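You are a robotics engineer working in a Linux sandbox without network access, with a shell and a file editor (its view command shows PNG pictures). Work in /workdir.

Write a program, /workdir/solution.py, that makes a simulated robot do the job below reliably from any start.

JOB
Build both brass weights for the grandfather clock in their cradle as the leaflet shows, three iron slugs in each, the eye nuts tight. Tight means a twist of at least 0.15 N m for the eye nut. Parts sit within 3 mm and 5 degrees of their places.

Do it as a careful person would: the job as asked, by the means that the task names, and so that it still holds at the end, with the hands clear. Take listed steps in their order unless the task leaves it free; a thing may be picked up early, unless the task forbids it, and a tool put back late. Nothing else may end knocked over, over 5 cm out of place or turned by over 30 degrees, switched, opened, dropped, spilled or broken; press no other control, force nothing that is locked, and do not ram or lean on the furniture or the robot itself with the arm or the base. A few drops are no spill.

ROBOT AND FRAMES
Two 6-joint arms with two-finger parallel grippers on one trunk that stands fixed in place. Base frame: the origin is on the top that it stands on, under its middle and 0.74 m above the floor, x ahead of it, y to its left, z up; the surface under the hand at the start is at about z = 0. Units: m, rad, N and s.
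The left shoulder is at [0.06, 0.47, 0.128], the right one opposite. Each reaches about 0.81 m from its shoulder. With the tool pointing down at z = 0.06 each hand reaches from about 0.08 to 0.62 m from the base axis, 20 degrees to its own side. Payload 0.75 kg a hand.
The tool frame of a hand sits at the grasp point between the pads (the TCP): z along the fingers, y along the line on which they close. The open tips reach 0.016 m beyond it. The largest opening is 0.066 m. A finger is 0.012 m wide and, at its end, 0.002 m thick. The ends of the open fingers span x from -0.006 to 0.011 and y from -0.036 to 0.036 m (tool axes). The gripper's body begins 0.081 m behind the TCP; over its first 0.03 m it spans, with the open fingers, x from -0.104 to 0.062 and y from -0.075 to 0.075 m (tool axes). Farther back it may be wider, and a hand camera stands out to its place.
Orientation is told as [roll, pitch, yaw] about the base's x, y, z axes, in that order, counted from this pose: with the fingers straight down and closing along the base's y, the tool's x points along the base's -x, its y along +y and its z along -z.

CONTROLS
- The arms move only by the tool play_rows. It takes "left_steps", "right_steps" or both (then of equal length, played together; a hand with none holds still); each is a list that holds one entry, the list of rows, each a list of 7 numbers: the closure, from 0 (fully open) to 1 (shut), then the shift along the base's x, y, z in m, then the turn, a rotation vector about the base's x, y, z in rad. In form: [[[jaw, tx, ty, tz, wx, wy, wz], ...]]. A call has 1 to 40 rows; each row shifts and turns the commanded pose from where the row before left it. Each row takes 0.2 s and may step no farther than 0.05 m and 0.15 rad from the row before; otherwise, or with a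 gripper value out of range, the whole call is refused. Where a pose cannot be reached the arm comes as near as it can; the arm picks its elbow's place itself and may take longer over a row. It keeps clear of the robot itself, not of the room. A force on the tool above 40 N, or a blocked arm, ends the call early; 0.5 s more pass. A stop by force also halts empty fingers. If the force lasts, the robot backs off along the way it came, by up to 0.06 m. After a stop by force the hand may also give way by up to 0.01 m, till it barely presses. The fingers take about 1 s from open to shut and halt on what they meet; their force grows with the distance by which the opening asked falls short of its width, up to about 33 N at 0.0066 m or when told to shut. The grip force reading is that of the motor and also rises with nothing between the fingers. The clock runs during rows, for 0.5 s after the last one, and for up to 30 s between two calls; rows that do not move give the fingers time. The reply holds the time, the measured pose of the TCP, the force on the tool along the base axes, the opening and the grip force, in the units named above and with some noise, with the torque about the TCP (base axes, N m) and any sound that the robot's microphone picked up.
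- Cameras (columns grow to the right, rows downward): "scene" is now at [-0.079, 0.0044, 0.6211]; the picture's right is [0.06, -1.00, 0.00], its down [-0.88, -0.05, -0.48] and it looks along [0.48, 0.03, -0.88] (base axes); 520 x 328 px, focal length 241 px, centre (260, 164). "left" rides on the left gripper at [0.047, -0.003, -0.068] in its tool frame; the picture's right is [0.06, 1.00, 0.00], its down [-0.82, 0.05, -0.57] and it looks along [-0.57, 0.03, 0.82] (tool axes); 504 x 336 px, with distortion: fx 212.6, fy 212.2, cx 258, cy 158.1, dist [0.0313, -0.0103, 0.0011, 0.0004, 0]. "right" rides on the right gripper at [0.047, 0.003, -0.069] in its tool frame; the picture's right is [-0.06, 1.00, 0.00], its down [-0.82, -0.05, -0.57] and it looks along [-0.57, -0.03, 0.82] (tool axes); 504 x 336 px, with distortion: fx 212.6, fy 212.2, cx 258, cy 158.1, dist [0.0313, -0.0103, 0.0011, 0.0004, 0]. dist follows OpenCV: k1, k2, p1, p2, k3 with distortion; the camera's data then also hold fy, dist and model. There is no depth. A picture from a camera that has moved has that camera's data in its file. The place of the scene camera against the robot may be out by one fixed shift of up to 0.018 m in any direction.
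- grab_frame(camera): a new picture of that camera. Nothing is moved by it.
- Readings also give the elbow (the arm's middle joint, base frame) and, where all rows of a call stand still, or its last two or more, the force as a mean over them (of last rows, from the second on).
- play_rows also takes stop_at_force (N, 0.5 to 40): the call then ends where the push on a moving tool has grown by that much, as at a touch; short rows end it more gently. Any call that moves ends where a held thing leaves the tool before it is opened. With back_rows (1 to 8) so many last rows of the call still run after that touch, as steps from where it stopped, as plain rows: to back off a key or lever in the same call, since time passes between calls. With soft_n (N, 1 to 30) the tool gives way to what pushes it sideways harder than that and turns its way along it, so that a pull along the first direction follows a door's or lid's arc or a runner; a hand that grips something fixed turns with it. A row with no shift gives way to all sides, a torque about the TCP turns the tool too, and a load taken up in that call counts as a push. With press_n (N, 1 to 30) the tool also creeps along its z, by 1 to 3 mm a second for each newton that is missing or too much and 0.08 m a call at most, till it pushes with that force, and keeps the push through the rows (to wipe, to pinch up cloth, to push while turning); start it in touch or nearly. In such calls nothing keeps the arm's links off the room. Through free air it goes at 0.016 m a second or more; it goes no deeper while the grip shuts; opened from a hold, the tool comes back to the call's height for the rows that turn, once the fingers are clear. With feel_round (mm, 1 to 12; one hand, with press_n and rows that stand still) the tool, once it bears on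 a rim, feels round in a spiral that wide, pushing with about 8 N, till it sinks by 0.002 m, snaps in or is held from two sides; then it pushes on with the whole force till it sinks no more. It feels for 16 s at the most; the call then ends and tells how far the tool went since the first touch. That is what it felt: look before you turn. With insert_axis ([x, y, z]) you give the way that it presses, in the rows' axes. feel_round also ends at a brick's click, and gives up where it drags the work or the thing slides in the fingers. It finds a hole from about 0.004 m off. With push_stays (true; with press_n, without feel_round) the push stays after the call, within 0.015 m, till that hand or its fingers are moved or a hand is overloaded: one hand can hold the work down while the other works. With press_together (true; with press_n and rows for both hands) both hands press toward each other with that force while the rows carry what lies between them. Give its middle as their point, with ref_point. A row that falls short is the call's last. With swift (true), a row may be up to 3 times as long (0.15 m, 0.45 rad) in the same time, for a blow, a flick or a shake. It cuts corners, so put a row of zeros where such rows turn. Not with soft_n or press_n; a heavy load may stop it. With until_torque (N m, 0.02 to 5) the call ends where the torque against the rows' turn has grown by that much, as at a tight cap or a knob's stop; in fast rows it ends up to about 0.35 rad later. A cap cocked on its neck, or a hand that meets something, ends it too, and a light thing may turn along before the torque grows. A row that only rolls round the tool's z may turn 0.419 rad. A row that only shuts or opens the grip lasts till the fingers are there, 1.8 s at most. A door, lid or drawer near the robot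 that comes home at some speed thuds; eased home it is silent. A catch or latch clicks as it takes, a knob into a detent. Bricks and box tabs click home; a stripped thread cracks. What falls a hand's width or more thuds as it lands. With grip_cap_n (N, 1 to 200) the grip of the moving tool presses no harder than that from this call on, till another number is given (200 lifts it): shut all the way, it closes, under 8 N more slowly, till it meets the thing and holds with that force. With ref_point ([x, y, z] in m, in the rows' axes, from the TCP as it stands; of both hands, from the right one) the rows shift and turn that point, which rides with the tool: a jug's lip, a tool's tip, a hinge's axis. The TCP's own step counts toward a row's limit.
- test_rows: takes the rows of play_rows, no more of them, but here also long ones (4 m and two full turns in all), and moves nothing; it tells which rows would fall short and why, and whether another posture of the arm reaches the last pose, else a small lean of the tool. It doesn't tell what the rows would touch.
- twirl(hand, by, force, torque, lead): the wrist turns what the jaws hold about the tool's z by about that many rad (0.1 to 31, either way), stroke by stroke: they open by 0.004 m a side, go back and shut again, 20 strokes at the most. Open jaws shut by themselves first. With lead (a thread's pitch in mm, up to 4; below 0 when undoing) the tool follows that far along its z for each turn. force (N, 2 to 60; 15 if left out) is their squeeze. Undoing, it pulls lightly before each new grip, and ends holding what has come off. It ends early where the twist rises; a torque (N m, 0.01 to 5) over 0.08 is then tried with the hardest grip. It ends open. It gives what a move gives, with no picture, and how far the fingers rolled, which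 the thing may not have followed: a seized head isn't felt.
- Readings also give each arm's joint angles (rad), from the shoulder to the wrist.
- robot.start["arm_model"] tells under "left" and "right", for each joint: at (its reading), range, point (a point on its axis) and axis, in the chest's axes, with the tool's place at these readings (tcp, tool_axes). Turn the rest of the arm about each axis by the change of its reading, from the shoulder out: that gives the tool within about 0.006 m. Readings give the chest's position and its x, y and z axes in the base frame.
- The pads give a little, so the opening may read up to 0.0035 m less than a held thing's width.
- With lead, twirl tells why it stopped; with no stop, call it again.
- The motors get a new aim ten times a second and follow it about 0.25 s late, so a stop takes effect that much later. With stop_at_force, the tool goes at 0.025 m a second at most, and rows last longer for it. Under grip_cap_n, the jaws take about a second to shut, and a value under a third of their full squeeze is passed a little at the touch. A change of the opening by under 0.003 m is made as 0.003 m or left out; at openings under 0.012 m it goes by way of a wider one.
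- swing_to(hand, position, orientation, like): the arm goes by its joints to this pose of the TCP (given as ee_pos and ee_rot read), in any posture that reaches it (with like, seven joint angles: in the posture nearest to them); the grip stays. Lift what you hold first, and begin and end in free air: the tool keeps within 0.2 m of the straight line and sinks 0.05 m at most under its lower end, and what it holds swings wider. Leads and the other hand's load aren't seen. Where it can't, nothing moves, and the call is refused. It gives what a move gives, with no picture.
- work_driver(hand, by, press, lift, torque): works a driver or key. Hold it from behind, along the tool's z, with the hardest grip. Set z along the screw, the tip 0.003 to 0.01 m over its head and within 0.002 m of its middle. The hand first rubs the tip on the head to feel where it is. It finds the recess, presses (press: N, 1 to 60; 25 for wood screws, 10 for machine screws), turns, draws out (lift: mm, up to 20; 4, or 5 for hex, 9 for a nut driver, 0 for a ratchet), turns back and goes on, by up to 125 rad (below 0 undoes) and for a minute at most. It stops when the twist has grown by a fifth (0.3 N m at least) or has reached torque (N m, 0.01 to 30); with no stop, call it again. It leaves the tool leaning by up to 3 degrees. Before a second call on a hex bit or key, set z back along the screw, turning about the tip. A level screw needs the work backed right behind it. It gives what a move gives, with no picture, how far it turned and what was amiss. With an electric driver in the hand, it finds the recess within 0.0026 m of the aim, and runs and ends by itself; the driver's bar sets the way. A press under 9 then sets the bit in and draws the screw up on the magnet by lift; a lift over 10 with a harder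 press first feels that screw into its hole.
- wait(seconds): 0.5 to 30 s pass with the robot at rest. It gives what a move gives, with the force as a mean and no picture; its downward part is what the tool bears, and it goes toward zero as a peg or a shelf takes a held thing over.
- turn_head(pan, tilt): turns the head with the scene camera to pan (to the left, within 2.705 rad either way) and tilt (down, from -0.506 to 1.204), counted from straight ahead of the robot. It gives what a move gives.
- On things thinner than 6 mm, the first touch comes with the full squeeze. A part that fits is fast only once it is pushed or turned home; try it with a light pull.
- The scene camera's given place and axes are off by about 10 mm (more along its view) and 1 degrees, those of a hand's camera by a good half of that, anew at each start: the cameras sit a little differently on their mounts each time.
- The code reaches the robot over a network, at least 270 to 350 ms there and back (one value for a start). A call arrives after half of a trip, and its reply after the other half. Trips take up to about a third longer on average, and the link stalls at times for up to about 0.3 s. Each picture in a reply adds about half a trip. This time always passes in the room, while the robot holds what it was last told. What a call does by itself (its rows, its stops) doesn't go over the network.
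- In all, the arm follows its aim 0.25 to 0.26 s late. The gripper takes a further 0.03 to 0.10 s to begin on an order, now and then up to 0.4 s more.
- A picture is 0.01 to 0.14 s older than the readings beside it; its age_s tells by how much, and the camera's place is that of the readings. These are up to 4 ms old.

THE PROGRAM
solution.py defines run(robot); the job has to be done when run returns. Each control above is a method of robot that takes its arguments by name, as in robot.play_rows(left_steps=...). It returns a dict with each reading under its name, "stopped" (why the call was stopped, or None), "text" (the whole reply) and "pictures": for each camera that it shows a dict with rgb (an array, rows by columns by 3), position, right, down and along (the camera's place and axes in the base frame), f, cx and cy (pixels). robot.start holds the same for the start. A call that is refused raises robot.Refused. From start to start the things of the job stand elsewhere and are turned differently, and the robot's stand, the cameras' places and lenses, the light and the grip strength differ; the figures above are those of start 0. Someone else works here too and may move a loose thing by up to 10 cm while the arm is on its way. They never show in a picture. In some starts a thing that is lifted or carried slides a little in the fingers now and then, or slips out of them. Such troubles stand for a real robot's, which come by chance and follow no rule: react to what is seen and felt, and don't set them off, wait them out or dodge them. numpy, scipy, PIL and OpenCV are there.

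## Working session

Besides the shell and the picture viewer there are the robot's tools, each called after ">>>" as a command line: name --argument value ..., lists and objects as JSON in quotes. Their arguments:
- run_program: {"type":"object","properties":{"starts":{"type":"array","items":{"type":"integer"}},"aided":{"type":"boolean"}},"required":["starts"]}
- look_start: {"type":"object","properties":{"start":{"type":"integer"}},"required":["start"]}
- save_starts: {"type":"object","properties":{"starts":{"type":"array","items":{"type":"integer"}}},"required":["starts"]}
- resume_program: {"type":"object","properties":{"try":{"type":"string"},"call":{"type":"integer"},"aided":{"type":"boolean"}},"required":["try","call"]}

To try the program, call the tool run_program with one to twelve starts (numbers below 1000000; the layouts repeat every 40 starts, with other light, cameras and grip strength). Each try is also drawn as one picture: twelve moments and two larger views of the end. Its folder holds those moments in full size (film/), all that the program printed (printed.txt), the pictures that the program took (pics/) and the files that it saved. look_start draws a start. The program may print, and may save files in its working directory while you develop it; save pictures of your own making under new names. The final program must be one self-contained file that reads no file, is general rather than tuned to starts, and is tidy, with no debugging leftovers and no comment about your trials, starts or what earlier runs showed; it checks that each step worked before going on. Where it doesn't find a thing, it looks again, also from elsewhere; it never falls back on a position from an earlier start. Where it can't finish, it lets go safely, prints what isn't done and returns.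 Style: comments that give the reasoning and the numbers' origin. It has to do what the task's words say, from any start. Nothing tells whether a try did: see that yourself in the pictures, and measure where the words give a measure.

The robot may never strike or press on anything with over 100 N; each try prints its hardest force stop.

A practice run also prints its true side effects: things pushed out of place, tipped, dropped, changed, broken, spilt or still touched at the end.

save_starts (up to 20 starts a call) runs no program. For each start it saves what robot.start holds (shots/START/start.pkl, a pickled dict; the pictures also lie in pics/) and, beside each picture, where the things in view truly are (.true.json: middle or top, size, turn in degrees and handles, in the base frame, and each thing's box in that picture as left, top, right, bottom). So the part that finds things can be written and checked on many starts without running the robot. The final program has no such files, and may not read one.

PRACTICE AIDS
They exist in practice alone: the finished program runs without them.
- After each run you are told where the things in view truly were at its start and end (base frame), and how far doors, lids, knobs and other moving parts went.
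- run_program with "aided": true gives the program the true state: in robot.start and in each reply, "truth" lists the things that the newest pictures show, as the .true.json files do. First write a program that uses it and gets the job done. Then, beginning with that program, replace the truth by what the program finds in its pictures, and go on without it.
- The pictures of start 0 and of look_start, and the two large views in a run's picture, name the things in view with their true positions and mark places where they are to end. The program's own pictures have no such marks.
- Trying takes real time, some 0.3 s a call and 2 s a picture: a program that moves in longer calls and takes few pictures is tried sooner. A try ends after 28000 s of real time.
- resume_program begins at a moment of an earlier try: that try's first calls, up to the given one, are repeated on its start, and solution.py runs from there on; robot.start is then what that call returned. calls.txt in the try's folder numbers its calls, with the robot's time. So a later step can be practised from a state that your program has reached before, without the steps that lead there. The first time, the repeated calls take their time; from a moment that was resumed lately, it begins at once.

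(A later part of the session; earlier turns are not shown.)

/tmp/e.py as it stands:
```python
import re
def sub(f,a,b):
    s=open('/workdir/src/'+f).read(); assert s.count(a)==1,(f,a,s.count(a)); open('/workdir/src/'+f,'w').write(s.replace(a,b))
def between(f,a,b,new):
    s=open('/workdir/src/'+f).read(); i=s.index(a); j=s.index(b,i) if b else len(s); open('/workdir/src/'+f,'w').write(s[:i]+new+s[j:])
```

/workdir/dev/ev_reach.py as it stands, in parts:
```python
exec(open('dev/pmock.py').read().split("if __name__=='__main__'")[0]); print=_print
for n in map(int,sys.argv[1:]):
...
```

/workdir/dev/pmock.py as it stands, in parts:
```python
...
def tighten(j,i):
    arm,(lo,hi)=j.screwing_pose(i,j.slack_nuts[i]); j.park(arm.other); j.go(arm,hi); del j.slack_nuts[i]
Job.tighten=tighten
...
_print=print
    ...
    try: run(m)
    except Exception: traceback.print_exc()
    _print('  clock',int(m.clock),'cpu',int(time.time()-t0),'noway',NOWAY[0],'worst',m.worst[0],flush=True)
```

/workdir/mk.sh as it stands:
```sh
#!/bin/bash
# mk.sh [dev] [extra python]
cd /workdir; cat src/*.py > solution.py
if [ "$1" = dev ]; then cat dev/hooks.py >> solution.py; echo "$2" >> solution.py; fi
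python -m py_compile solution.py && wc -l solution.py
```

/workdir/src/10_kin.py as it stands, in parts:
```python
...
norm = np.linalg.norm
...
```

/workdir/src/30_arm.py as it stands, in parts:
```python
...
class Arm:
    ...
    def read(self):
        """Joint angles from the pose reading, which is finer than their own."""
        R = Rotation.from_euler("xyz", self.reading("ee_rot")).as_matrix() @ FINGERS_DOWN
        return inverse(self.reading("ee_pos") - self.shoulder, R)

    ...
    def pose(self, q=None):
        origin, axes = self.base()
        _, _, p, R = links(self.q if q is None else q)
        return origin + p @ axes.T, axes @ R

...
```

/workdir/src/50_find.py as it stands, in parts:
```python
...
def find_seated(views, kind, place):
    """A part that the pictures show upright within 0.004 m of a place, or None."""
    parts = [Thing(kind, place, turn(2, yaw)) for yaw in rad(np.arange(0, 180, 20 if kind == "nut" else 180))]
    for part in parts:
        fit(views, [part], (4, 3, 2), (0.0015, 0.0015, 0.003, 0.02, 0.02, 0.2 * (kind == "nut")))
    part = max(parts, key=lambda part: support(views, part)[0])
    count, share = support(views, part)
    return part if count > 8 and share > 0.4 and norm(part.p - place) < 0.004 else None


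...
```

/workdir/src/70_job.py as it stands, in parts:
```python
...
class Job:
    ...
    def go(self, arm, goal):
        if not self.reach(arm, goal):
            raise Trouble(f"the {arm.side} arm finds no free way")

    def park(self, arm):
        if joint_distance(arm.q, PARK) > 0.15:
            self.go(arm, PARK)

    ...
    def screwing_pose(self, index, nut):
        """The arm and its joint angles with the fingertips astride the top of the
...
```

```bash
cd /workdir && export OMP_NUM_THREADS=1 && python - <<'E'
exec(open('/tmp/e.py').read())
sub('dev/pmock.py',"arm,(lo,hi)=j.screwing_pose(i,j.slack_nuts[i]); j.park(arm.other); j.go(arm,hi); del j.slack_nuts[i]","arm,lo=j.screwing_pose(i,j.slack_nuts[i]); j.park(arm.other); p,R=arm.pose(lo); j.go(arm,lo-0.04/norm((p-arm.shoulder)[:2])*np.eye(6)[1]); _print('tilt %.0f'%np.degrees(np.arccos(-R[2,2])),end=';'); del j.slack_nuts[i]")
sub('src/50_find.py',"count > 8 and share > 0.4 and","count > 8 and share > 0.45 and")
E
./mk.sh; (timeout 550 python dev/pmock.py $(seq 0 2 39) > /tmp/pm0.txt 2>&1 & timeout 550 python dev/pmock.py $(seq 1 2 39) > /tmp/pm1.txt 2>&1; wait); cut -c1-230 /tmp/pm0.txt /tmp/pm1.txt
```

```text
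2024 solution.py
Traceback (most recent call last):
  File "/workdir/dev/pmock.py", line 51, in <module>
    try: run(m)
         ~~~^^^
  File "/workdir/src/70_job.py", line 618, in run
    job.build()
    ~~~~~~~~~^^
  File "/workdir/src/70_job.py", line 575, in build
    self.tighten(next(iter(self.slack_nuts)))
    ~~~~~~~~~~~~^^^^^^^^^^^^^^^^^^^^^^^^^^^^^
  File "/workdir/dev/pmock.py", line 25, in tighten
    arm,(lo,hi)=j.screwing_pose(i,j.slack_nuts[i]); j.park(arm.other); j.go(arm,hi); del j.slack_nuts[i]
        ^^^^^^^
ValueError: too many values to unpack (expected 2)
L 0   clock 866 cpu 9 noway 0 worst 0.0073
Traceback (most recent call last):
  File "/workdir/dev/pmock.py", line 51, in <module>
    try: run(m)
         ~~~^^^
  File "/workdir/src/70_job.py", line 618, in run
    job.build()
    ~~~~~~~~~^^
  File "/workdir/src/70_job.py", line 575, in build
    self.tighten(next(iter(self.slack_nuts)))
    ~~~~~~~~~~~~^^^^^^^^^^^^^^^^^^^^^^^^^^^^^
  File "/workdir/dev/pmock.py", line 25, in tighten
    arm,(lo,hi)=j.screwing_pose(i,j.slack_nuts[i]); j.park(arm.other); j.go(arm,hi); del j.slack_nuts[i]
        ^^^^^^^
ValueError: too many values to unpack (expected 2)
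L 2 r slu@0;  clock 938 cpu 9 noway 0 worst 0.0147
Traceback (most recent call last):
  File "/workdir/dev/pmock.py", line 51, in <module>
    try: run(m)
         ~~~^^^
  File "/workdir/src/70_job.py", line 618, in run
    job.build()
    ~~~~~~~~~^^
  File "/workdir/src/70_job.py", line 575, in build
    self.tighten(next(iter(self.slack_nuts)))
    ~~~~~~~~~~~~^^^^^^^^^^^^^^^^^^^^^^^^^^^^^
  File "/workdir/dev/pmock.py", line 25, in tighten
    arm,(lo,hi)=j.screwing_pose(i,j.slack_nuts[i]); j.park(arm.other); j.go(arm,hi); del j.slack_nuts[i]
        ^^^^^^^
ValueError: too many values to unpack (expected 2)
L 4 r slu@0;  clock 882 cpu 9 noway 0 worst 0.0151
Traceback (most recent call last):
  File "/workdir/dev/pmock.py", line 51, in <module>
    try: run(m)
         ~~~^^^
  File "/workdir/src/70_job.py", line 618, in run
    job.build()
    ~~~~~~~~~^^
  File "/workdir/src/70_job.py", line 575, in build
    self.tighten(next(iter(self.slack_nuts)))
    ~~~~~~~~~~~~^^^^^^^^^^^^^^^^^^^^^^^^^^^^^
  File "/workdir/dev/pmock.py", line 25, in tighten
    arm,(lo,hi)=j.screwing_pose(i,j.slack_nuts[i]); j.park(arm.other); j.go(arm,hi); del j.slack_nuts[i]
        ^^^^^^^
ValueError: too many values to unpack (expected 2)
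L 6   clock 878 cpu 8 noway 0 worst 0.0086
Traceback (most recent call last):
  File "/workdir/dev/pmock.py", line 51, in <module>
    try: run(m)
         ~~~^^^
  File "/workdir/src/70_job.py", line 618, in run
    job.build()
    ~~~~~~~~~^^
  File "/workdir/src/70_job.py", line 575, in build
    self.tighten(next(iter(self.slack_nuts)))
    ~~~~~~~~~~~~^^^^^^^^^^^^^^^^^^^^^^^^^^^^^
  File "/workdir/dev/pmock.py", line 25, in tighten
    arm,(lo,hi)=j.screwing_pose(i,j.slack_nuts[i]); j.park(arm.other); j.go(arm,hi); del j.slack_nuts[i]
        ^^^^^^^
ValueError: too many values to unpack (expected 2)
L 8 r slu@0;d nut@5;r nut@5;  clock 981 cpu 16 noway 0 worst 0.0107
Traceback (most recent call last):
  File "/workdir/dev/pmock.py", line 51, in <module>
    try: run(m)
         ~~~^^^
  File "/workdir/src/70_job.py", line 618, in run
    job.build()
    ~~~~~~~~~^^
  File "/workdir/src/70_job.py", line 575, in build
    self.tighten(next(iter(self.slack_nuts)))
    ~~~~~~~~~~~~^^^^^^^^^^^^^^^^^^^^^^^^^^^^^
  File "/workdir/dev/pmock.py", line 25, in tighten
    arm,(lo,hi)=j.screwing_pose(i,j.slack_nuts[i]); j.park(arm.other); j.go(arm,hi); del j.slack_nuts[i]
        ^^^^^^^
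ValueError: too many values to unpack (expected 2)
L 10 d nut@0;r nut@0;  clock 901 cpu 9 noway 0 worst 0.009
Traceback (most recent call last):
  File "/workdir/dev/pmock.py", line 51, in <module>
    try: run(m)
         ~~~^^^
  File "/workdir/src/70_job.py", line 618, in run
    job.build()
    ~~~~~~~~~^^
  File "/workdir/src/70_job.py", line 575, in build
    self.tighten(next(iter(self.slack_nuts)))
    ~~~~~~~~~~~~^^^^^^^^^^^^^^^^^^^^^^^^^^^^^
  File "/workdir/dev/pmock.py", line 25, in tighten
    arm,(lo,hi)=j.screwing_pose(i,j.slack_nuts[i]); j.park(arm.other); j.go(arm,hi); del j.slack_nuts[i]
        ^^^^^^^
ValueError: too many values to unpack (expected 2)
L 12 r she@0;r nut@0;  clock 932 cpu 10 noway 0 worst 0.0162
Traceback (most recent call last):
  File "/workdir/dev/pmock.py", line 51, in <module>
    try: run(m)
         ~~~^^^
  File "/workdir/src/70_job.py", line 618, in run
    job.build()
    ~~~~~~~~~^^
  File "/workdir/src/70_job.py", line 575, in build
    self.tighten(next(iter(self.slack_nuts)))
    ~~~~~~~~~~~~^^^^^^^^^^^^^^^^^^^^^^^^^^^^^
  File "/workdir/dev/pmock.py", line 25, in tighten
    arm,(lo,hi)=j.screwing_pose(i,j.slack_nuts[i]); j.park(arm.other); j.go(arm,hi); del j.slack_nuts[i]
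        ^^^^^^^
ValueError: too many values to unpack (expected 2)
L 14   clock 843 cpu 8 noway 0 worst 0.0108
Traceback (most recent call last):
  File "/workdir/dev/pmock.py", line 51, in <module>
    try: run(m)
         ~~~^^^
  File "/workdir/src/70_job.py", line 618, in run
    job.build()
    ~~~~~~~~~^^
  File "/workdir/src/70_job.py", line 575, in build
    self.tighten(next(iter(self.slack_nuts)))
    ~~~~~~~~~~~~^^^^^^^^^^^^^^^^^^^^^^^^^^^^^
  File "/workdir/dev/pmock.py", line 25, in tighten
    arm,(lo,hi)=j.screwing_pose(i,j.slack_nuts[i]); j.park(arm.other); j.go(arm,hi); del j.slack_nuts[i]
        ^^^^^^^
ValueError: too many values to unpack (expected 2)
L 16 d nut@0;r nut@0;  clock 918 cpu 10 noway 0 worst 0.0147
Traceback (most recent call last):
  File "/workdir/dev/pmock.py", line 51, in <module>
    try: run(m)
         ~~~^^^
  File "/workdir/src/70_job.py", line 618, in run
    job.build()
    ~~~~~~~~~^^
  File "/workdir/src/70_job.py", line 575, in build
    self.tighten(next(iter(self.slack_nuts)))
    ~~~~~~~~~~~~^^^^^^^^^^^^^^^^^^^^^^^^^^^^^
  File "/workdir/dev/pmock.py", line 25, in tighten
    arm,(lo,hi)=j.screwing_pose(i,j.slack_nuts[i]); j.park(arm.other); j.go(arm,hi); del j.slack_nuts[i]
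        ^^^^^^^
ValueError: too many values to unpack (expected 2)
18 incomplete
L 20 d nut@0;r nut@0;  clock 909 cpu 9 noway 0 worst 0.0137
Traceback (most recent call last):
  File "/workdir/dev/pmock.py", line 51, in <module>
    try: run(m)
         ~~~^^^
  File "/workdir/src/70_job.py", line 618, in run
    job.build()
    ~~~~~~~~~^^
  File "/workdir/src/70_job.py", line 575, in build
    self.tighten(next(iter(self.slack_nuts)))
    ~~~~~~~~~~~~^^^^^^^^^^^^^^^^^^^^^^^^^^^^^
  File "/workdir/dev/pmock.py", line 25, in tighten
    arm,(lo,hi)=j.screwing_pose(i,j.slack_nuts[i]); j.park(arm.other); j.go(arm,hi); del j.slack_nuts[i]
        ^^^^^^^
ValueError: too many values to unpack (expected 2)
L 22 r slu@0;  clock 896 cpu 8 noway 0 worst 0.0195
Traceback (most recent call last):
  File "/workdir/dev/pmock.py", line 51, in <module>
    try: run(m)
         ~~~^^^
  File "/workdir/src/70_job.py", line 618, in run
    job.build()
    ~~~~~~~~~^^
  File "/workdir/src/70_job.py", line 575, in build
    self.tighten(next(iter(self.slack_nuts)))
    ~~~~~~~~~~~~^^^^^^^^^^^^^^^^^^^^^^^^^^^^^
  File "/workdir/dev/pmock.py", line 25, in tighten
    arm,(lo,hi)=j.screwing_pose(i,j.slack_nuts[i]); j.park(arm.other); j.go(arm,hi); del j.slack_nuts[i]
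        ^^^^^^^
ValueError: too many values to unpack (expected 2)
L 24   clock 905 cpu 8 noway 0 worst 0.0082
Traceback (most recent call last):
  File "/workdir/dev/pmock.py", line 51, in <module>
    try: run(m)
         ~~~^^^
  File "/workdir/src/70_job.py", line 618, in run
    job.build()
    ~~~~~~~~~^^
  File "/workdir/src/70_job.py", line 575, in build
    self.tighten(next(iter(self.slack_nuts)))
    ~~~~~~~~~~~~^^^^^^^^^^^^^^^^^^^^^^^^^^^^^
  File "/workdir/dev/pmock.py", line 25, in tighten
    arm,(lo,hi)=j.screwing_pose(i,j.slack_nuts[i]); j.park(arm.other); j.go(arm,hi); del j.slack_nuts[i]
        ^^^^^^^
ValueError: too many values to unpack (expected 2)
L 26   clock 862 cpu 9 noway 0 worst 0.0182
Traceback (most recent call last):
  File "/workdir/dev/pmock.py", line 51, in <module>
    try: run(m)
         ~~~^^^
  File "/workdir/src/70_job.py", line 618, in run
    job.build()
    ~~~~~~~~~^^
  File "/workdir/src/70_job.py", line 575, in build
    self.tighten(next(iter(self.slack_nuts)))
    ~~~~~~~~~~~~^^^^^^^^^^^^^^^^^^^^^^^^^^^^^
  File "/workdir/dev/pmock.py", line 25, in tighten
    arm,(lo,hi)=j.screwing_pose(i,j.slack_nuts[i]); j.park(arm.other); j.go(arm,hi); del j.slack_nuts[i]
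        ^^^^^^^
ValueError: too many values to unpack (expected 2)
L 28 r slu@0;d nut@0;r nut@0;  clock 959 cpu 12 noway 0 worst 0.0121
Traceback (most recent call last):
  File "/workdir/dev/pmock.py", line 51, in <module>
    try: run(m)
         ~~~^^^
  File "/workdir/src/70_job.py", line 618, in run
    job.build()
    ~~~~~~~~~^^
  File "/workdir/src/70_job.py", line 575, in build
    self.tighten(next(iter(self.slack_nuts)))
    ~~~~~~~~~~~~^^^^^^^^^^^^^^^^^^^^^^^^^^^^^
  File "/workdir/dev/pmock.py", line 25, in tighten
    arm,(lo,hi)=j.screwing_pose(i,j.slack_nuts[i]); j.park(arm.other); j.go(arm,hi); del j.slack_nuts[i]
        ^^^^^^^
ValueError: too many values to unpack (expected 2)
L 30 r nut@0;  clock 898 cpu 11 noway 0 worst 0.0182
Traceback (most recent call last):
  File "/workdir/dev/pmock.py", line 51, in <module>
    try: run(m)
         ~~~^^^
  File "/workdir/src/70_job.py", line 618, in run
    job.build()
    ~~~~~~~~~^^
  File "/workdir/src/70_job.py", line 575, in build
    self.tighten(next(iter(self.slack_nuts)))
    ~~~~~~~~~~~~^^^^^^^^^^^^^^^^^^^^^^^^^^^^^
  File "/workdir/dev/pmock.py", line 25, in tighten
    arm,(lo,hi)=j.screwing_pose(i,j.slack_nuts[i]); j.park(arm.other); j.go(arm,hi); del j.slack_nuts[i]
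        ^^^^^^^
ValueError: too many values to unpack (expected 2)
L 32 r she@0;d nut@0;r nut@0;d nut@0;r nut@0;  clock 964 cpu 11 noway 0 worst 0.0133
Traceback (most recent call last):
  File "/workdir/dev/pmock.py", line 51, in <module>
    try: run(m)
         ~~~^^^
  File "/workdir/src/70_job.py", line 618, in run
    job.build()
    ~~~~~~~~~^^
  File "/workdir/src/70_job.py", line 575, in build
    self.tighten(next(iter(self.slack_nuts)))
    ~~~~~~~~~~~~^^^^^^^^^^^^^^^^^^^^^^^^^^^^^
  File "/workdir/dev/pmock.py", line 25, in tighten
    arm,(lo,hi)=j.screwing_pose(i,j.slack_nuts[i]); j.park(arm.other); j.go(arm,hi); del j.slack_nuts[i]
        ^^^^^^^
ValueError: too many values to unpack (expected 2)
L 34 r slu@2;r slu@3;  clock 888 cpu 9 noway 0 worst 0.0081
Traceback (most recent call last):
  File "/workdir/dev/pmock.py", line 51, in <module>
    try: run(m)
         ~~~^^^
  File "/workdir/src/70_job.py", line 618, in run
    job.build()
    ~~~~~~~~~^^
  File "/workdir/src/70_job.py", line 575, in build
    self.tighten(next(iter(self.slack_nuts)))
    ~~~~~~~~~~~~^^^^^^^^^^^^^^^^^^^^^^^^^^^^^
  File "/workdir/dev/pmock.py", line 25, in tighten
    arm,(lo,hi)=j.screwing_pose(i,j.slack_nuts[i]); j.park(arm.other); j.go(arm,hi); del j.slack_nuts[i]
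        ^^^^^^^
ValueError: too many values to unpack (expected 2)
L 36 d nut@0;r nut@0;d nut@0;r nut@0;r slu@3;d nut@4;r nut@4;  clock 1004 cpu 13 noway 0 worst 0.0159
Traceback (most recent call last):
  File "/workdir/dev/pmock.py", line 51, in <module>
    try: run(m)
         ~~~^^^
  File "/workdir/src/70_job.py", line 618, in run
    job.build()
    ~~~~~~~~~^^
  File "/workdir/src/70_job.py", line 575, in build
    self.tighten(next(iter(self.slack_nuts)))
    ~~~~~~~~~~~~^^^^^^^^^^^^^^^^^^^^^^^^^^^^^
  File "/workdir/dev/pmock.py", line 25, in tighten
    arm,(lo,hi)=j.screwing_pose(i,j.slack_nuts[i]); j.park(arm.other); j.go(arm,hi); del j.slack_nuts[i]
        ^^^^^^^
ValueError: too many values to unpack (expected 2)
L 38 d nut@0;r nut@0;  clock 886 cpu 8 noway 0 worst 0.0096
Traceback (most recent call last):
  File "/workdir/dev/pmock.py", line 51, in <module>
    try: run(m)
         ~~~^^^
  File "/workdir/src/70_job.py", line 618, in run
    job.build()
    ~~~~~~~~~^^
  File "/workdir/src/70_job.py", line 575, in build
    self.tighten(next(iter(self.slack_nuts)))
    ~~~~~~~~~~~~^^^^^^^^^^^^^^^^^^^^^^^^^^^^^
  File "/workdir/dev/pmock.py", line 25, in tighten
    arm,(lo,hi)=j.screwing_pose(i,j.slack_nuts[i]); j.park(arm.other); j.go(arm,hi); del j.slack_nuts[i]
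        ^^^^^^^
ValueError: too many values to unpack (expected 2)
L 1   clock 885 cpu 8 noway 0 worst 0.0083
Traceback (most recent call last):
  File "/workdir/dev/pmock.py", line 51, in <module>
    try: run(m)
         ~~~^^^
  File "/workdir/src/70_job.py", line 618, in run
    job.build()
    ~~~~~~~~~^^
  File "/workdir/src/70_job.py", line 575, in build
    self.tighten(next(iter(self.slack_nuts)))
    ~~~~~~~~~~~~^^^^^^^^^^^^^^^^^^^^^^^^^^^^^
  File "/workdir/dev/pmock.py", line 25, in tighten
    arm,(lo,hi)=j.screwing_pose(i,j.slack_nuts[i]); j.park(arm.other); j.go(arm,hi); del j.slack_nuts[i]
        ^^^^^^^
ValueError: too many values to unpack (expected 2)
L 3 T:the right arm finds no free way. |   clock 878 cpu 15 noway 1 worst 0.0176
Traceback (most recent call last):
  File "/workdir/dev/pmock.py", line 51, in <module>
    try: run(m)
         ~~~^^^
  File "/workdir/src/70_job.py", line 618, in run
    job.build()
    ~~~~~~~~~^^
  File "/workdir/src/70_job.py", line 575, in build
    self.tighten(next(iter(self.slack_nuts)))
    ~~~~~~~~~~~~^^^^^^^^^^^^^^^^^^^^^^^^^^^^^
  File "/workdir/dev/pmock.py", line 25, in tighten
    arm,(lo,hi)=j.screwing_pose(i,j.slack_nuts[i]); j.park(arm.other); j.go(arm,hi); del j.slack_nuts[i]
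        ^^^^^^^
ValueError: too many values to unpack (expected 2)
L 5 d nut@0;r nut@0;r slu@2;r slu@3;  clock 975 cpu 10 noway 0 worst 0.0109
Traceback (most recent call last):
  File "/workdir/dev/pmock.py", line 51, in <module>
    try: run(m)
         ~~~^^^
  File "/workdir/src/70_job.py", line 618, in run
    job.build()
    ~~~~~~~~~^^
  File "/workdir/src/70_job.py", line 575, in build
    self.tighten(next(iter(self.slack_nuts)))
    ~~~~~~~~~~~~^^^^^^^^^^^^^^^^^^^^^^^^^^^^^
  File "/workdir/dev/pmock.py", line 25, in tighten
    arm,(lo,hi)=j.screwing_pose(i,j.slack_nuts[i]); j.park(arm.other); j.go(arm,hi); del j.slack_nuts[i]
        ^^^^^^^
ValueError: too many values to unpack (expected 2)
L 7 d nut@0;r nut@0;r slu@2;r slu@3;  clock 975 cpu 10 noway 0 worst 0.0167
Traceback (most recent call last):
  File "/workdir/dev/pmock.py", line 51, in <module>
    try: run(m)
         ~~~^^^
  File "/workdir/src/70_job.py", line 618, in run
    job.build()
    ~~~~~~~~~^^
  File "/workdir/src/70_job.py", line 575, in build
    self.tighten(next(iter(self.slack_nuts)))
    ~~~~~~~~~~~~^^^^^^^^^^^^^^^^^^^^^^^^^^^^^
  File "/workdir/dev/pmock.py", line 25, in tighten
    arm,(lo,hi)=j.screwing_pose(i,j.slack_nuts[i]); j.park(arm.other); j.go(arm,hi); del j.slack_nuts[i]
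        ^^^^^^^
ValueError: too many values to unpack (expected 2)
L 9 r spi@0;r slu@3;  clock 1000 cpu 13 noway 0 worst 0.0079
Traceback (most recent call last):
  File "/workdir/dev/pmock.py", line 51, in <module>
    try: run(m)
         ~~~^^^
  File "/workdir/src/70_job.py", line 618, in run
    job.build()
    ~~~~~~~~~^^
  File "/workdir/src/70_job.py", line 575, in build
    self.tighten(next(iter(self.slack_nuts)))
    ~~~~~~~~~~~~^^^^^^^^^^^^^^^^^^^^^^^^^^^^^
  File "/workdir/dev/pmock.py", line 25, in tighten
    arm,(lo,hi)=j.screwing_pose(i,j.slack_nuts[i]); j.park(arm.other); j.go(arm,hi); del j.slack_nuts[i]
        ^^^^^^^
ValueError: too many values to unpack (expected 2)
L 11 d nut@0;r nut@0;r nut@0;  clock 984 cpu 10 noway 0 worst 0.0098
Traceback (most recent call last):
  File "/workdir/dev/pmock.py", line 51, in <module>
    try: run(m)
         ~~~^^^
  File "/workdir/src/70_job.py", line 618, in run
    job.build()
    ~~~~~~~~~^^
  File "/workdir/src/70_job.py", line 575, in build
    self.tighten(next(iter(self.slack_nuts)))
    ~~~~~~~~~~~~^^^^^^^^^^^^^^^^^^^^^^^^^^^^^
  File "/workdir/dev/pmock.py", line 25, in tighten
    arm,(lo,hi)=j.screwing_pose(i,j.slack_nuts[i]); j.park(arm.other); j.go(arm,hi); del j.slack_nuts[i]
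        ^^^^^^^
ValueError: too many values to unpack (expected 2)
L 13 d nut@0;r nut@0;d nut@0;r nut@0;r slu@2;r slu@3;r nut@6;  clock 1065 cpu 13 noway 0 worst 0.013
Traceback (most recent call last):
  File "/workdir/dev/pmock.py", line 51, in <module>
    try: run(m)
         ~~~^^^
  File "/workdir/src/70_job.py", line 618, in run
    job.build()
    ~~~~~~~~~^^
  File "/workdir/src/70_job.py", line 575, in build
    self.tighten(next(iter(self.slack_nuts)))
    ~~~~~~~~~~~~^^^^^^^^^^^^^^^^^^^^^^^^^^^^^
  File "/workdir/dev/pmock.py", line 25, in tighten
    arm,(lo,hi)=j.screwing_pose(i,j.slack_nuts[i]); j.park(arm.other); j.go(arm,hi); del j.slack_nuts[i]
        ^^^^^^^
ValueError: too many values to unpack (expected 2)
L 15 r top@5;  clock 907 cpu 8 noway 0 worst 0.0137
Traceback (most recent call last):
  File "/workdir/dev/pmock.py", line 51, in <module>
    try: run(m)
         ~~~^^^
  File "/workdir/src/70_job.py", line 618, in run
    job.build()
    ~~~~~~~~~^^
  File "/workdir/src/70_job.py", line 575, in build
    self.tighten(next(iter(self.slack_nuts)))
    ~~~~~~~~~~~~^^^^^^^^^^^^^^^^^^^^^^^^^^^^^
  File "/workdir/dev/pmock.py", line 25, in tighten
    arm,(lo,hi)=j.screwing_pose(i,j.slack_nuts[i]); j.park(arm.other); j.go(arm,hi); del j.slack_nuts[i]
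        ^^^^^^^
ValueError: too many values to unpack (expected 2)
L 17 d nut@4;r nut@4;  clock 935 cpu 19 noway 0 worst 0.013
L 19 d nut@0;r nut@0;T:the left arm finds no free way. | T:the left arm finds no free way. | T:the left arm finds no free way. | Giving up, as the left arm finds no free way. |  -> [0, 1]  clock 248 cpu 19 noway 3 worst 0.0243
Traceback (most recent call last):
  File "/workdir/dev/pmock.py", line 51, in <module>
    try: run(m)
         ~~~^^^
  File "/workdir/src/70_job.py", line 618, in run
    job.build()
    ~~~~~~~~~^^
  File "/workdir/src/70_job.py", line 575, in build
    self.tighten(next(iter(self.slack_nuts)))
    ~~~~~~~~~~~~^^^^^^^^^^^^^^^^^^^^^^^^^^^^^
  File "/workdir/dev/pmock.py", line 25, in tighten
    arm,(lo,hi)=j.screwing_pose(i,j.slack_nuts[i]); j.park(arm.other); j.go(arm,hi); del j.slack_nuts[i]
        ^^^^^^^
ValueError: too many values to unpack (expected 2)
L 21   clock 944 cpu 9 noway 0 worst 0.0137
Traceback (most recent call last):
  File "/workdir/dev/pmock.py", line 51, in <module>
    try: run(m)
         ~~~^^^
  File "/workdir/src/70_job.py", line 618, in run
    job.build()
    ~~~~~~~~~^^
  File "/workdir/src/70_job.py", line 575, in build
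    self.tighten(next(iter(self.slack_nuts)))
    ~~~~~~~~~~~~^^^^^^^^^^^^^^^^^^^^^^^^^^^^^
  File "/workdir/dev/pmock.py", line 25, in tighten
    arm,(lo,hi)=j.screwing_pose(i,j.slack_nuts[i]); j.park(arm.other); j.go(arm,hi); del j.slack_nuts[i]
        ^^^^^^^
ValueError: too many values to unpack (expected 2)
L 23   clock 836 cpu 8 noway 0 worst 0.0137
Traceback (most recent call last):
  File "/workdir/dev/pmock.py", line 51, in <module>
    try: run(m)
         ~~~^^^
  File "/workdir/src/70_job.py", line 618, in run
    job.build()
    ~~~~~~~~~^^
  File "/workdir/src/70_job.py", line 575, in build
    self.tighten(next(iter(self.slack_nuts)))
    ~~~~~~~~~~~~^^^^^^^^^^^^^^^^^^^^^^^^^^^^^
  File "/workdir/dev/pmock.py", line 25, in tighten
    arm,(lo,hi)=j.screwing_pose(i,j.slack_nuts[i]); j.park(arm.other); j.go(arm,hi); del j.slack_nuts[i]
        ^^^^^^^
ValueError: too many values to unpack (expected 2)
L 25 d nut@0;r nut@0;r nut@0;  clock 1007 cpu 14 noway 0 worst 0.0151
Traceback (most recent call last):
  File "/workdir/dev/pmock.py", line 51, in <module>
    try: run(m)
         ~~~^^^
  File "/workdir/src/70_job.py", line 618, in run
    job.build()
    ~~~~~~~~~^^
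  File "/workdir/src/70_job.py", line 575, in build
    self.tighten(next(iter(self.slack_nuts)))
    ~~~~~~~~~~~~^^^^^^^^^^^^^^^^^^^^^^^^^^^^^
  File "/workdir/dev/pmock.py", line 25, in tighten
    arm,(lo,hi)=j.screwing_pose(i,j.slack_nuts[i]); j.park(arm.other); j.go(arm,hi); del j.slack_nuts[i]
        ^^^^^^^
ValueError: too many values to unpack (expected 2)
L 27 r she@0;  clock 922 cpu 9 noway 0 worst 0.0141
Traceback (most recent call last):
  File "/workdir/dev/pmock.py", line 51, in <module>
    try: run(m)
         ~~~^^^
  File "/workdir/src/70_job.py", line 618, in run
    job.build()
    ~~~~~~~~~^^
  File "/workdir/src/70_job.py", line 575, in build
    self.tighten(next(iter(self.slack_nuts)))
    ~~~~~~~~~~~~^^^^^^^^^^^^^^^^^^^^^^^^^^^^^
  File "/workdir/dev/pmock.py", line 25, in tighten
    arm,(lo,hi)=j.screwing_pose(i,j.slack_nuts[i]); j.park(arm.other); j.go(arm,hi); del j.slack_nuts[i]
        ^^^^^^^
ValueError: too many values to unpack (expected 2)
L 29   clock 886 cpu 8 noway 0 worst 0.0096
Traceback (most recent call last):
  File "/workdir/dev/pmock.py", line 51, in <module>
    try: run(m)
         ~~~^^^
  File "/workdir/src/70_job.py", line 618, in run
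    job.build()
    ~~~~~~~~~^^
  File "/workdir/src/70_job.py", line 575, in build
    self.tighten(next(iter(self.slack_nuts)))
    ~~~~~~~~~~~~^^^^^^^^^^^^^^^^^^^^^^^^^^^^^
  File "/workdir/dev/pmock.py", line 25, in tighten
    arm,(lo,hi)=j.screwing_pose(i,j.slack_nuts[i]); j.park(arm.other); j.go(arm,hi); del j.slack_nuts[i]
        ^^^^^^^
ValueError: too many values to unpack (expected 2)
L 31 r slu@0;r she@4;  clock 952 cpu 9 noway 0 worst 0.0201
Traceback (most recent call last):
  File "/workdir/dev/pmock.py", line 51, in <module>
    try: run(m)
         ~~~^^^
  File "/workdir/src/70_job.py", line 618, in run
    job.build()
    ~~~~~~~~~^^
  File "/workdir/src/70_job.py", line 575, in build
    self.tighten(next(iter(self.slack_nuts)))
    ~~~~~~~~~~~~^^^^^^^^^^^^^^^^^^^^^^^^^^^^^
  File "/workdir/dev/pmock.py", line 25, in tighten
    arm,(lo,hi)=j.screwing_pose(i,j.slack_nuts[i]); j.park(arm.other); j.go(arm,hi); del j.slack_nuts[i]
        ^^^^^^^
ValueError: too many values to unpack (expected 2)
L 33 r slu@0;  clock 903 cpu 8 noway 0 worst 0.0167
Traceback (most recent call last):
  File "/workdir/dev/pmock.py", line 51, in <module>
    try: run(m)
         ~~~^^^
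  File "/workdir/src/70_job.py", line 618, in run
    job.build()
    ~~~~~~~~~^^
  File "/workdir/src/70_job.py", line 575, in build
    self.tighten(next(iter(self.slack_nuts)))
    ~~~~~~~~~~~~^^^^^^^^^^^^^^^^^^^^^^^^^^^^^
  File "/workdir/dev/pmock.py", line 25, in tighten
    arm,(lo,hi)=j.screwing_pose(i,j.slack_nuts[i]); j.park(arm.other); j.go(arm,hi); del j.slack_nuts[i]
        ^^^^^^^
ValueError: too many values to unpack (expected 2)
L 35 d nut@0;r nut@0;r she@4;  clock 960 cpu 10 noway 0 worst 0.0147
Traceback (most recent call last):
  File "/workdir/dev/pmock.py", line 51, in <module>
    try: run(m)
         ~~~^^^
  File "/workdir/src/70_job.py", line 618, in run
    job.build()
    ~~~~~~~~~^^
  File "/workdir/src/70_job.py", line 575, in build
    self.tighten(next(iter(self.slack_nuts)))
    ~~~~~~~~~~~~^^^^^^^^^^^^^^^^^^^^^^^^^^^^^
  File "/workdir/dev/pmock.py", line 25, in tighten
    arm,(lo,hi)=j.screwing_pose(i,j.slack_nuts[i]); j.park(arm.other); j.go(arm,hi); del j.slack_nuts[i]
        ^^^^^^^
ValueError: too many values to unpack (expected 2)
L 37   clock 872 cpu 10 noway 0 worst 0.0199
Traceback (most recent call last):
  File "/workdir/dev/pmock.py", line 51, in <module>
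    try: run(m)
         ~~~^^^
  File "/workdir/src/70_job.py", line 618, in run
    job.build()
    ~~~~~~~~~^^
  File "/workdir/src/70_job.py", line 575, in build
    self.tighten(next(iter(self.slack_nuts)))
    ~~~~~~~~~~~~^^^^^^^^^^^^^^^^^^^^^^^^^^^^^
  File "/workdir/dev/pmock.py", line 25, in tighten
    arm,(lo,hi)=j.screwing_pose(i,j.slack_nuts[i]); j.park(arm.other); j.go(arm,hi); del j.slack_nuts[i]
        ^^^^^^^
ValueError: too many values to unpack (expected 2)
L 39 r slu@3;  clock 970 cpu 9 noway 0 worst 0.0151Traceback (most recent call last):
  File "<stdin>", line 2, in <module>
  File "<string>", line 3, in sub
FileNotFoundError: [Errno 2] No such file or directory: '/workdir/src/dev/pmock.py'
```

```bash
cd /workdir && export OMP_NUM_THREADS=1 && python - <<'E'
exec(open('/tmp/e.py').read())
sub('../dev/pmock.py',"arm,(lo,hi)=j.screwing_pose(i,j.slack_nuts[i]); j.park(arm.other); j.go(arm,hi); del j.slack_nuts[i]","arm,lo=j.screwing_pose(i,j.slack_nuts[i]); j.park(arm.other); p,R=arm.pose(lo); j.go(arm,lo-0.04/norm((p-arm.shoulder)[:2])*np.eye(6)[1]); _print('tilt %.0f'%np.degrees(np.arccos(-R[2,2])),end=';'); del j.slack_nuts[i]")
sub('../dev/pmock.py',"except Exception: traceback.print_exc()","except Exception: _print(traceback.format_exc()[-200:])")
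sub('50_find.py',"count > 8 and share > 0.4 and","count > 8 and share > 0.45 and")
E
./mk.sh; cat src/60_plan.py
```

```text
2024 solution.py


# ------------------------------------------------------------------ planning
# The grips on each part, as (tilt of the fingers from its axis, height on the
# axis, how far beyond the TCP that lies).
# A slant lets the rod pass in front of the hand. The flat tops and the nuts are
# taken with the very fingertips.
GRIPS = {"spindle": [(tilt, 0.09, 0.004) for tilt in (40, 52, 64, -52)],
         "slug": [(0, 0.026, 0.002), (17, 0.026, 0.002), (32, 0.026, 0.002), (42, 0.026, 0.002),
                  (51, 0.027, 0.003), (59, 0.031, 0.003), (-48, 0.027, 0.003)],
         "shell": [(tilt, 0.115, 0.003) for tilt in (15, 32, 45, 58, -48)],
         "top": [(tilt, 0.0105, 0.012) for tilt in (0, 18, 32, 42)],
         "nut": [(tilt, 0.0072, 0.0115) for tilt in (60, 74, 86, -60, -74, -86, 0, 30)]}
SPINS = rad(np.arange(0, 360, 10))
# A pose scores up to 1 with ample room all round, and 0 where it just fails.
GOOD_ENOUGH, EASY = 0.15, 0.35


def pre_opening(kind):
    return min(WIDTH[kind] + 0.024, FULL_OPENING)


def grip_poses(part):
    """Tool poses (grips x spins) that hold a part where it is."""
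    tilt, height, beyond = np.array(GRIPS[part.kind]).T[..., None]
    R = part.R @ attitude(SPINS, rad(tilt))
    return part.along(height[..., None]) - beyond[..., None] * R[..., 2] - PAD_MIDDLE * R[..., 0], R


def spins_of(part):
    """The turns about its own axis that make no difference to a grip on a part.
    A lying nut is taken across its eye, a standing one flat to it."""
    if part.kind == "nut" and (part.yaw_known or not part.upright):
        return SPINS[9 * part.upright::18]
    return SPINS


def rest_poses(kind, spot):
    """Ways to put a part down: on its foot, or a nut flat and facing any way."""
    lying = [resting(kind, spot, rad(103), 0.018, azimuth) for azimuth in SPINS[::4] if kind == "nut"]
    return lying + [Thing(kind, spot)]


def carrying_poses(held, p, R):
    """Tool poses that bring a held part to the place p with the axes R."""
    tool = R @ held.R.T
    return p - tool @ held.p, tool


def own_gap(centres, radii):
    """Room between a hand and its own upper arm."""
    apart = norm(centres[..., :-10, None, :] - centres[..., None, -3:, :], axis=-1)
    return (apart - radii[:-10, None] - radii[-3:]).min((-1, -2))


def arm_gap(centres, radii, arm, q):
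    """Room between spheres and an arm at these joint angles."""
    theirs, sizes = arm.spheres(q, arm.in_tool())
    square = (centres**2).sum(-1)[..., None] + (theirs**2).sum(-1) - 2 * centres @ theirs.T
    return (np.sqrt(np.maximum(square, 0)) - sizes).min(-1) - radii


def room_round(arm, q, in_tool, solids, others):
    """Room round an arm at joint angles q, with the other arm at any of 'others'."""
    centres, radii = arm.spheres(q, in_tool)
    gap = gaps(centres, radii, solids + [TABLE])
    for theirs in others:
        gap = np.minimum(gap, arm_gap(centres, radii, arm.other, theirs) - 0.025)
    return np.minimum(gap.min(-1), own_gap(centres, radii) + 0.02)


def way_points(arm, goal, count):
    """Postures to go by: folded ones, those that the arm came by, then random
    ones. These lie close to either end, or above it and the more turned and
    drawn in the farther from it."""
    but_waist = np.arange(6) > 0
    ends, like = np.array([arm.q, goal]), RANDOM.integers(2, size=count)
    p, R = arm.pose(ends[like])
    spread = RANDOM.uniform(0, 1, count)
    about = turn(2, spread * (ends[1 - like, 0] - ends[like, 0] + RANDOM.normal(0, 0.3, count)))
    p = arm.shoulder + (about @ (p - arm.shoulder)[..., None])[..., 0]
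    p += np.outer(np.sqrt(RANDOM.uniform(0, 1, count)) * np.maximum(0.32 - p[:, 2], 0.08), UP)
    p -= (np.sqrt(spread) * RANDOM.uniform(0, 0.45, count))[:, None] * (p - arm.shoulder) * [1, 1, 0]
    # A held part stays upright only by way of yaws between those at the ends.
    yaw = np.where(np.arange(count) % 2, spread * RANDOM.normal(0, 1, count), RANDOM.uniform(-np.pi, np.pi, count))
    above = arm.joints(p, turn(2, yaw) @ about @ R)
    close = ends[like] + spread[:, None] * RANDOM.normal(0, [0.15, 0.3, 0.3, 0.5, 0.4, 0.6], (count, 6))
    folded = above + RANDOM.uniform(0, 1, (count, 1)) * (PARK - above) * but_waist
    nodes = RANDOM.permutation(np.vstack([above, folded, close[::2]]))
    nodes = np.vstack([PARK, ends + (PARK - ends) * but_waist, *arm.trail, nodes])
    return nodes[range_left(nodes) > 0]


def match_grips(pick, put, part, into_socket):
    """Scores for carrying a part with each grip and spin. A round part can be
    put down facing any way. A spindle fits its socket in four ways only, and as
    long as its boss has not been seen it should be possible to meet any."""
    if not into_socket:
        reach = put.max(1, keepdims=True)
    else:
        quarters = put.reshape(len(put), 4, -1).max(1)
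        if part.yaw_known:
            reach = np.tile(np.minimum(quarters, np.roll(quarters, 1, 1)), 4)
        else:
            reach = np.maximum(quarters, 0).mean(1, keepdims=True)
    return np.minimum(pick, reach) * (1 + 0.1 * np.maximum(pick, reach))


class Scene:
    """What is known to be on the table, and what the arms can do among it."""

    def __init__(self, fixtures, loose, table):
        self.fixtures, self.loose, self.cradle = fixtures, loose, fixtures[0]
        self.steps = [0, 0]  # how far each weight has got
        self.stacks = [[], []]
        self.doubtful = []  # room kept free round a part that has gone missing
        # Cells well inside the table's edges; the things on it leave holes to fill.
        table = ndimage.minimum_filter(ndimage.maximum_filter(table, 25), 25 + 30)
        self.ground = GRID[::8, ::8][table[::8, ::8]]

    def seat(self, index, height=0.0):
        return self.cradle.p + self.cradle.R[:, 1] * SOCKET_OFFSET * (2 * index - 1) + height * UP

    def set_steps(self, index, steps):
        self.steps[index] = steps
        self.stacks[index] = [Thing(f"stack {steps}", self.seat(index), self.cradle.R)] if steps else []

    def later(self, steps, without=None):
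        """The scene after so many steps, with the loose parts that are then left."""
        scene = copy.copy(self)
        scene.steps, scene.stacks, scene.doubtful = [0, 0], [[], []], []
        scene.loose = [part for part in self.loose if LAST_STEP[part.kind] >= steps and part is not without]
        for index in (0, 1):
            scene.set_steps(index, max(steps, self.steps[index]))
        return scene

    def beneath(self, index):
        return self.stacks[index] or [self.cradle]

    def needed(self):
        return Counter(kind for steps in self.steps for kind, _ in STEPS[steps:])

    def missing(self):
        """The kinds of part of which fewer are known than are still needed."""
        return list(self.needed() - Counter(part.kind for part in self.loose))

    def surplus(self):
        """The parts of a kind of which there seem to be too many."""
        kinds = Counter(part.kind for part in self.loose) - self.needed()
        return [part for part in self.loose if part.kind in kinds]

    def things(self):
        return self.fixtures + self.loose + self.stacks[0] + self.stacks[1]

    def obstacles(self, without=()):
        # The window sill runs along behind the leaflet. A hand that went round
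        # the back of the mast would hardly find its way home.
        sill = Solid(self.cradle.p + [0.65, 0, 0], (0.2, 2, 0.22))
        divide = Solid((-0.2, 0, 0.45), (0.2, 0, 0.3))
        lugs = Solid(self.cradle.p, (0.01, 0.134, 0.005), self.cradle.R)
        things = [thing for thing in self.things() if thing not in without]
        return solids_of(things) + MAST + ARM_BASES + [sill, divide, lugs] + self.doubtful

    def columns(self, arm, part, p, R, beneath=()):
        """Judge tool poses that hold a part at rest on the table or on a stack.
        The hand comes straight down to such a pose and leaves straight up, both
        with the part and without. Gives a score, positive where this can be
        done, and the rise after which the arm is free to swing."""
        shape, p, R = p.shape[:-1], p.reshape(-1, 3), R.reshape(-1, 3, 3)
        score, rise = np.full(len(p), -1.0), np.zeros(len(p))
        can = (range_left(arm.joints(p, R)) > 0) & (np.abs(R[:, 2, 1]) < 0.3)
        if not beneath and part.lowest > 0.008:  # it has landed on the cradle or the board
            beneath = [min(self.fixtures[:2], key=lambda block: block.solids()[0].distance(part.p))]
        if can.any():
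            p, R = p[can], R[can]
            least = np.maximum(top_of([part, *beneath]) + 0.028 - p[:, 2],
                               max(top_of(beneath) + 0.024 - part.p[2], 0.04))
            rises = np.c_[least[:, None] * np.linspace(0, 1, 6), least[:, None] + [0.03, 0.06, 0.1]]
            q = arm.joints(p[:, None] + rises[..., None] * UP, R[:, None])
            others, own = self.obstacles([part, *beneath]), [TABLE] + solids_of([part, *beneath])
            room = []
            for opening, heights in ((pre_opening(part.kind), slice(0, 5)), (FULL_OPENING, slice(5, 9))):
                centres, radii = arm.spheres(np.nan_to_num(q[:, heights]), hand_spheres(opening))
                close = gaps(centres, radii, own)
                fingers = close[..., :FINGER_SPHERES]  # they have to come near, but not touch
                fingers[:] = np.where(fingers < -0.0015, -1, fingers + 0.02)
                room.append(np.minimum(np.minimum(close, gaps(centres, radii, others)).min(-1),
                                       own_gap(centres, radii)))
            room = np.hstack(room)
            carried = part.spheres()
            lifted = gaps(carried[:, :3] + rises[..., None, None] * UP, carried[:, 3], others).min(-1)
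            free = (room > 0.018) & (lifted > 0.012) & (np.arange(9) >= 5)
            first, rows = free.argmax(1), np.arange(len(p))
            quality = np.minimum((room - 0.005) / 0.013, range_left(q) / 0.2)
            if part.kind == "slug":
                quality = np.minimum(quality, strength_left(q) / 0.06)
            worst = np.minimum.accumulate(quality, 1)[rows, first]
            # The arm moves most evenly with its elbow bent and its forearm little rolled.
            q = np.nan_to_num(q)
            even = 1 - 0.08 * np.abs(q[:, 0, 3]) - 0.6 * ramp(q[rows, first, 2], 1.2, 0.6)
            score[can] = np.where(free.any(1), np.minimum(worst, 1) * even, -1)
            rise[can] = rises[rows, first]
        return score.reshape(shape), rise.reshape(shape)

    def grip_scores(self, arm, part, beneath=()):
        p, R = grip_poses(part)
        p[:, ~np.isin(SPINS, spins_of(part))] = np.nan
        return self.columns(arm, part, p, R, beneath)[0]

    def fitting_scores(self, arm, index):
        """Scores of the grips for putting the next part on a weight."""
        kind, height = STEPS[self.steps[index]]
        return self.grip_scores(arm, Thing(kind, self.seat(index, height), self.cradle.R), self.beneath(index))

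    def free_spots(self, room, without=()):
        """Free places on the table before the robot."""
        spots = self.ground[(np.abs(self.ground[:, 0] - 0.28) < 0.26) & (np.abs(self.ground[:, 1]) < 0.4)]
        return spots[gaps(spots + 0.015 * UP, np.array([room]), self.obstacles(without)) > 0]

    def dragging(self, arm, nut, end):
        """The best way to set the shut fingertips into a lying nut's eye and to
        draw it to a spot: the score, and the tool's pose in the eye."""
        tilt = np.repeat(rad([0, 15, -15, 30, -30, 42, -42]), 18)
        R = attitude(np.tile(SPINS[::2], 7), tilt)
        # The lower corner of the 0.012 m wide tips goes to the eye's middle.
        eye = nut.along(RING_MIDDLE) * [1, 1, 0]
        p = eye - FINGERTIP * R[..., 2] - (PAD_MIDDLE + 0.006 * np.sin(tilt))[:, None] * R[..., 0]
        way = np.vstack([np.outer([0.07, 0.035], UP), np.outer(np.linspace(0, 1, 6), end - eye),
                         end - eye + np.outer([0.035, 0.07], UP)])
        q = arm.joints(p[:, None] + way, R[:, None])
        centres, radii = arm.spheres(np.nan_to_num(q), hand_spheres(0))
        room = gaps(centres, radii, self.obstacles([nut]))
        room[..., :FINGER_SPHERES] += 0.005
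        room = np.minimum(room.min(-1), own_gap(centres, radii))
        score = np.minimum(np.minimum((room - 0.005) / 0.013, range_left(q) / 0.2).min(1), 1)
        score *= 1 - 0.5 * np.abs(tilt) - 0.08 * np.abs(np.nan_to_num(q[:, 2, 3]))
        return score.max(), p[score.argmax()], R[score.argmax()]

    def route(self, arm, goal):
        """Corners of a way in joint space, from a small random road map whose
        edges are only checked when a shortest way uses them. It keeps 0.03 m of
        room, or less where there is no other way."""
        start, in_tool, solids, others = arm.q, arm.in_tool(), self.obstacles(), [arm.other.q]
        ends, axes = arm.pose(np.array([start, goal]))
        end_room = room_round(arm, np.array([start, goal]), in_tool, solids, others)

        def lean(R):
            return np.arccos(np.clip((R @ arm.held.R[:, 2])[..., 2], -1, 1))

        def passable(q, margin):
            """The arm may begin and end in a tight place if it gains room from
            there. A part is kept near upright, so as not to swivel."""
            p, R = arm.pose(q)
            wanted = (end_room - 0.003 + 6 * margin * norm(p[:, None] - ends, axis=-1)).min(-1)
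            good = room_round(arm, q, in_tool, solids, others) > np.minimum(wanted, margin)
            if arm.held:
                good &= lean(R) < max(rad(45 if margin > 0.025 else 65), lean(axes).max() + rad(10))
            if arm.held and arm.held.kind == "slug":
                good &= strength_left(q) > min(strength_left(start), 0) - 0.01
            return good

        def passable_edge(a, b, margin):
            line = a + np.linspace(0, 1, int(joint_distance(a, b) / margin) + 3)[:, None] * (b - a)
            return passable(line[::6], margin).all() and passable(line, margin).all()

        if passable_edge(start, goal, 0.03):
            return [goal]
        for count, margin in ((150, 0.03), (400, 0.03), (600, 0.022), (1200, 0.015)):
            nodes = way_points(arm, goal, count)
            nodes = np.vstack([start, goal, nodes[passable(nodes, margin)][:count // 3]])
            length = joint_distance(nodes[:, None], nodes)
            cost, checked = length + 0.15 + 0.1 * length**2, set()
            while len(checked) < count:
                total, before = dijkstra(cost, indices=0, return_predecessors=True)
                if not np.isfinite(total[1]):
                    break
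                way = [1]
                while way[0] != 0:
                    way.insert(0, before[way[0]])
                for edge in zip(way, way[1:]):
                    if edge not in checked:
                        checked.add(edge)
                        if not passable_edge(*nodes[list(edge)], margin):
                            cost[edge] = cost[edge[::-1]] = np.inf
                            break
                else:
                    return list(nodes[way[1:]])
        return None

    def viewpoints(self, arm, points, elevations, distances, subjects=(), others=()):
        """Joint angles from which a hand camera sees these points, with the
        azimuth of its sight and a score. The points come to lie just beyond the
        fingertips in the picture, 20 degrees from the tool's z. The other arm
        may go on to the joint angles 'others' meanwhile."""
        azimuth, elevation, distance = (g.ravel() for g in np.meshgrid(SPINS, rad(elevations), distances))
        sight = heading(azimuth) * np.cos(elevation)[:, None] - np.sin(elevation)[:, None] * UP
        eye = points.mean(0) - distance[:, None] * sight
        R = attitude(azimuth, rad(70) - elevation)
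        q = arm.joints(eye - R @ arm.mount[0], R)
        can = range_left(q) > 0.02
        q, eye, azimuth, distance = q[can], eye[can], azimuth[can], distance[can]
        room = room_round(arm, q, hand_spheres(FULL_OPENING), self.obstacles(), [arm.other.q, *others])
        rays = points[:, None] + np.linspace(0.25, 0.9, 12)[:, None] * (eye[:, None, None] - points[:, None])
        solids = [solid for solid in self.obstacles(subjects) if solid not in self.doubtful]
        clear = np.minimum(gaps(rays, np.zeros(1), solids), arm_gap(rays, 0, arm.other, arm.other.q))
        shown = ramp(clear.min(-1), 0.0, 0.01).mean(-1)
        score = shown * ramp(room, 0.02, 0.03) * np.sqrt(min(distances) / distance)
        good = (score > 0.2) & (shown > 0.6)
        return q[good], azimuth[good], score[good]
```

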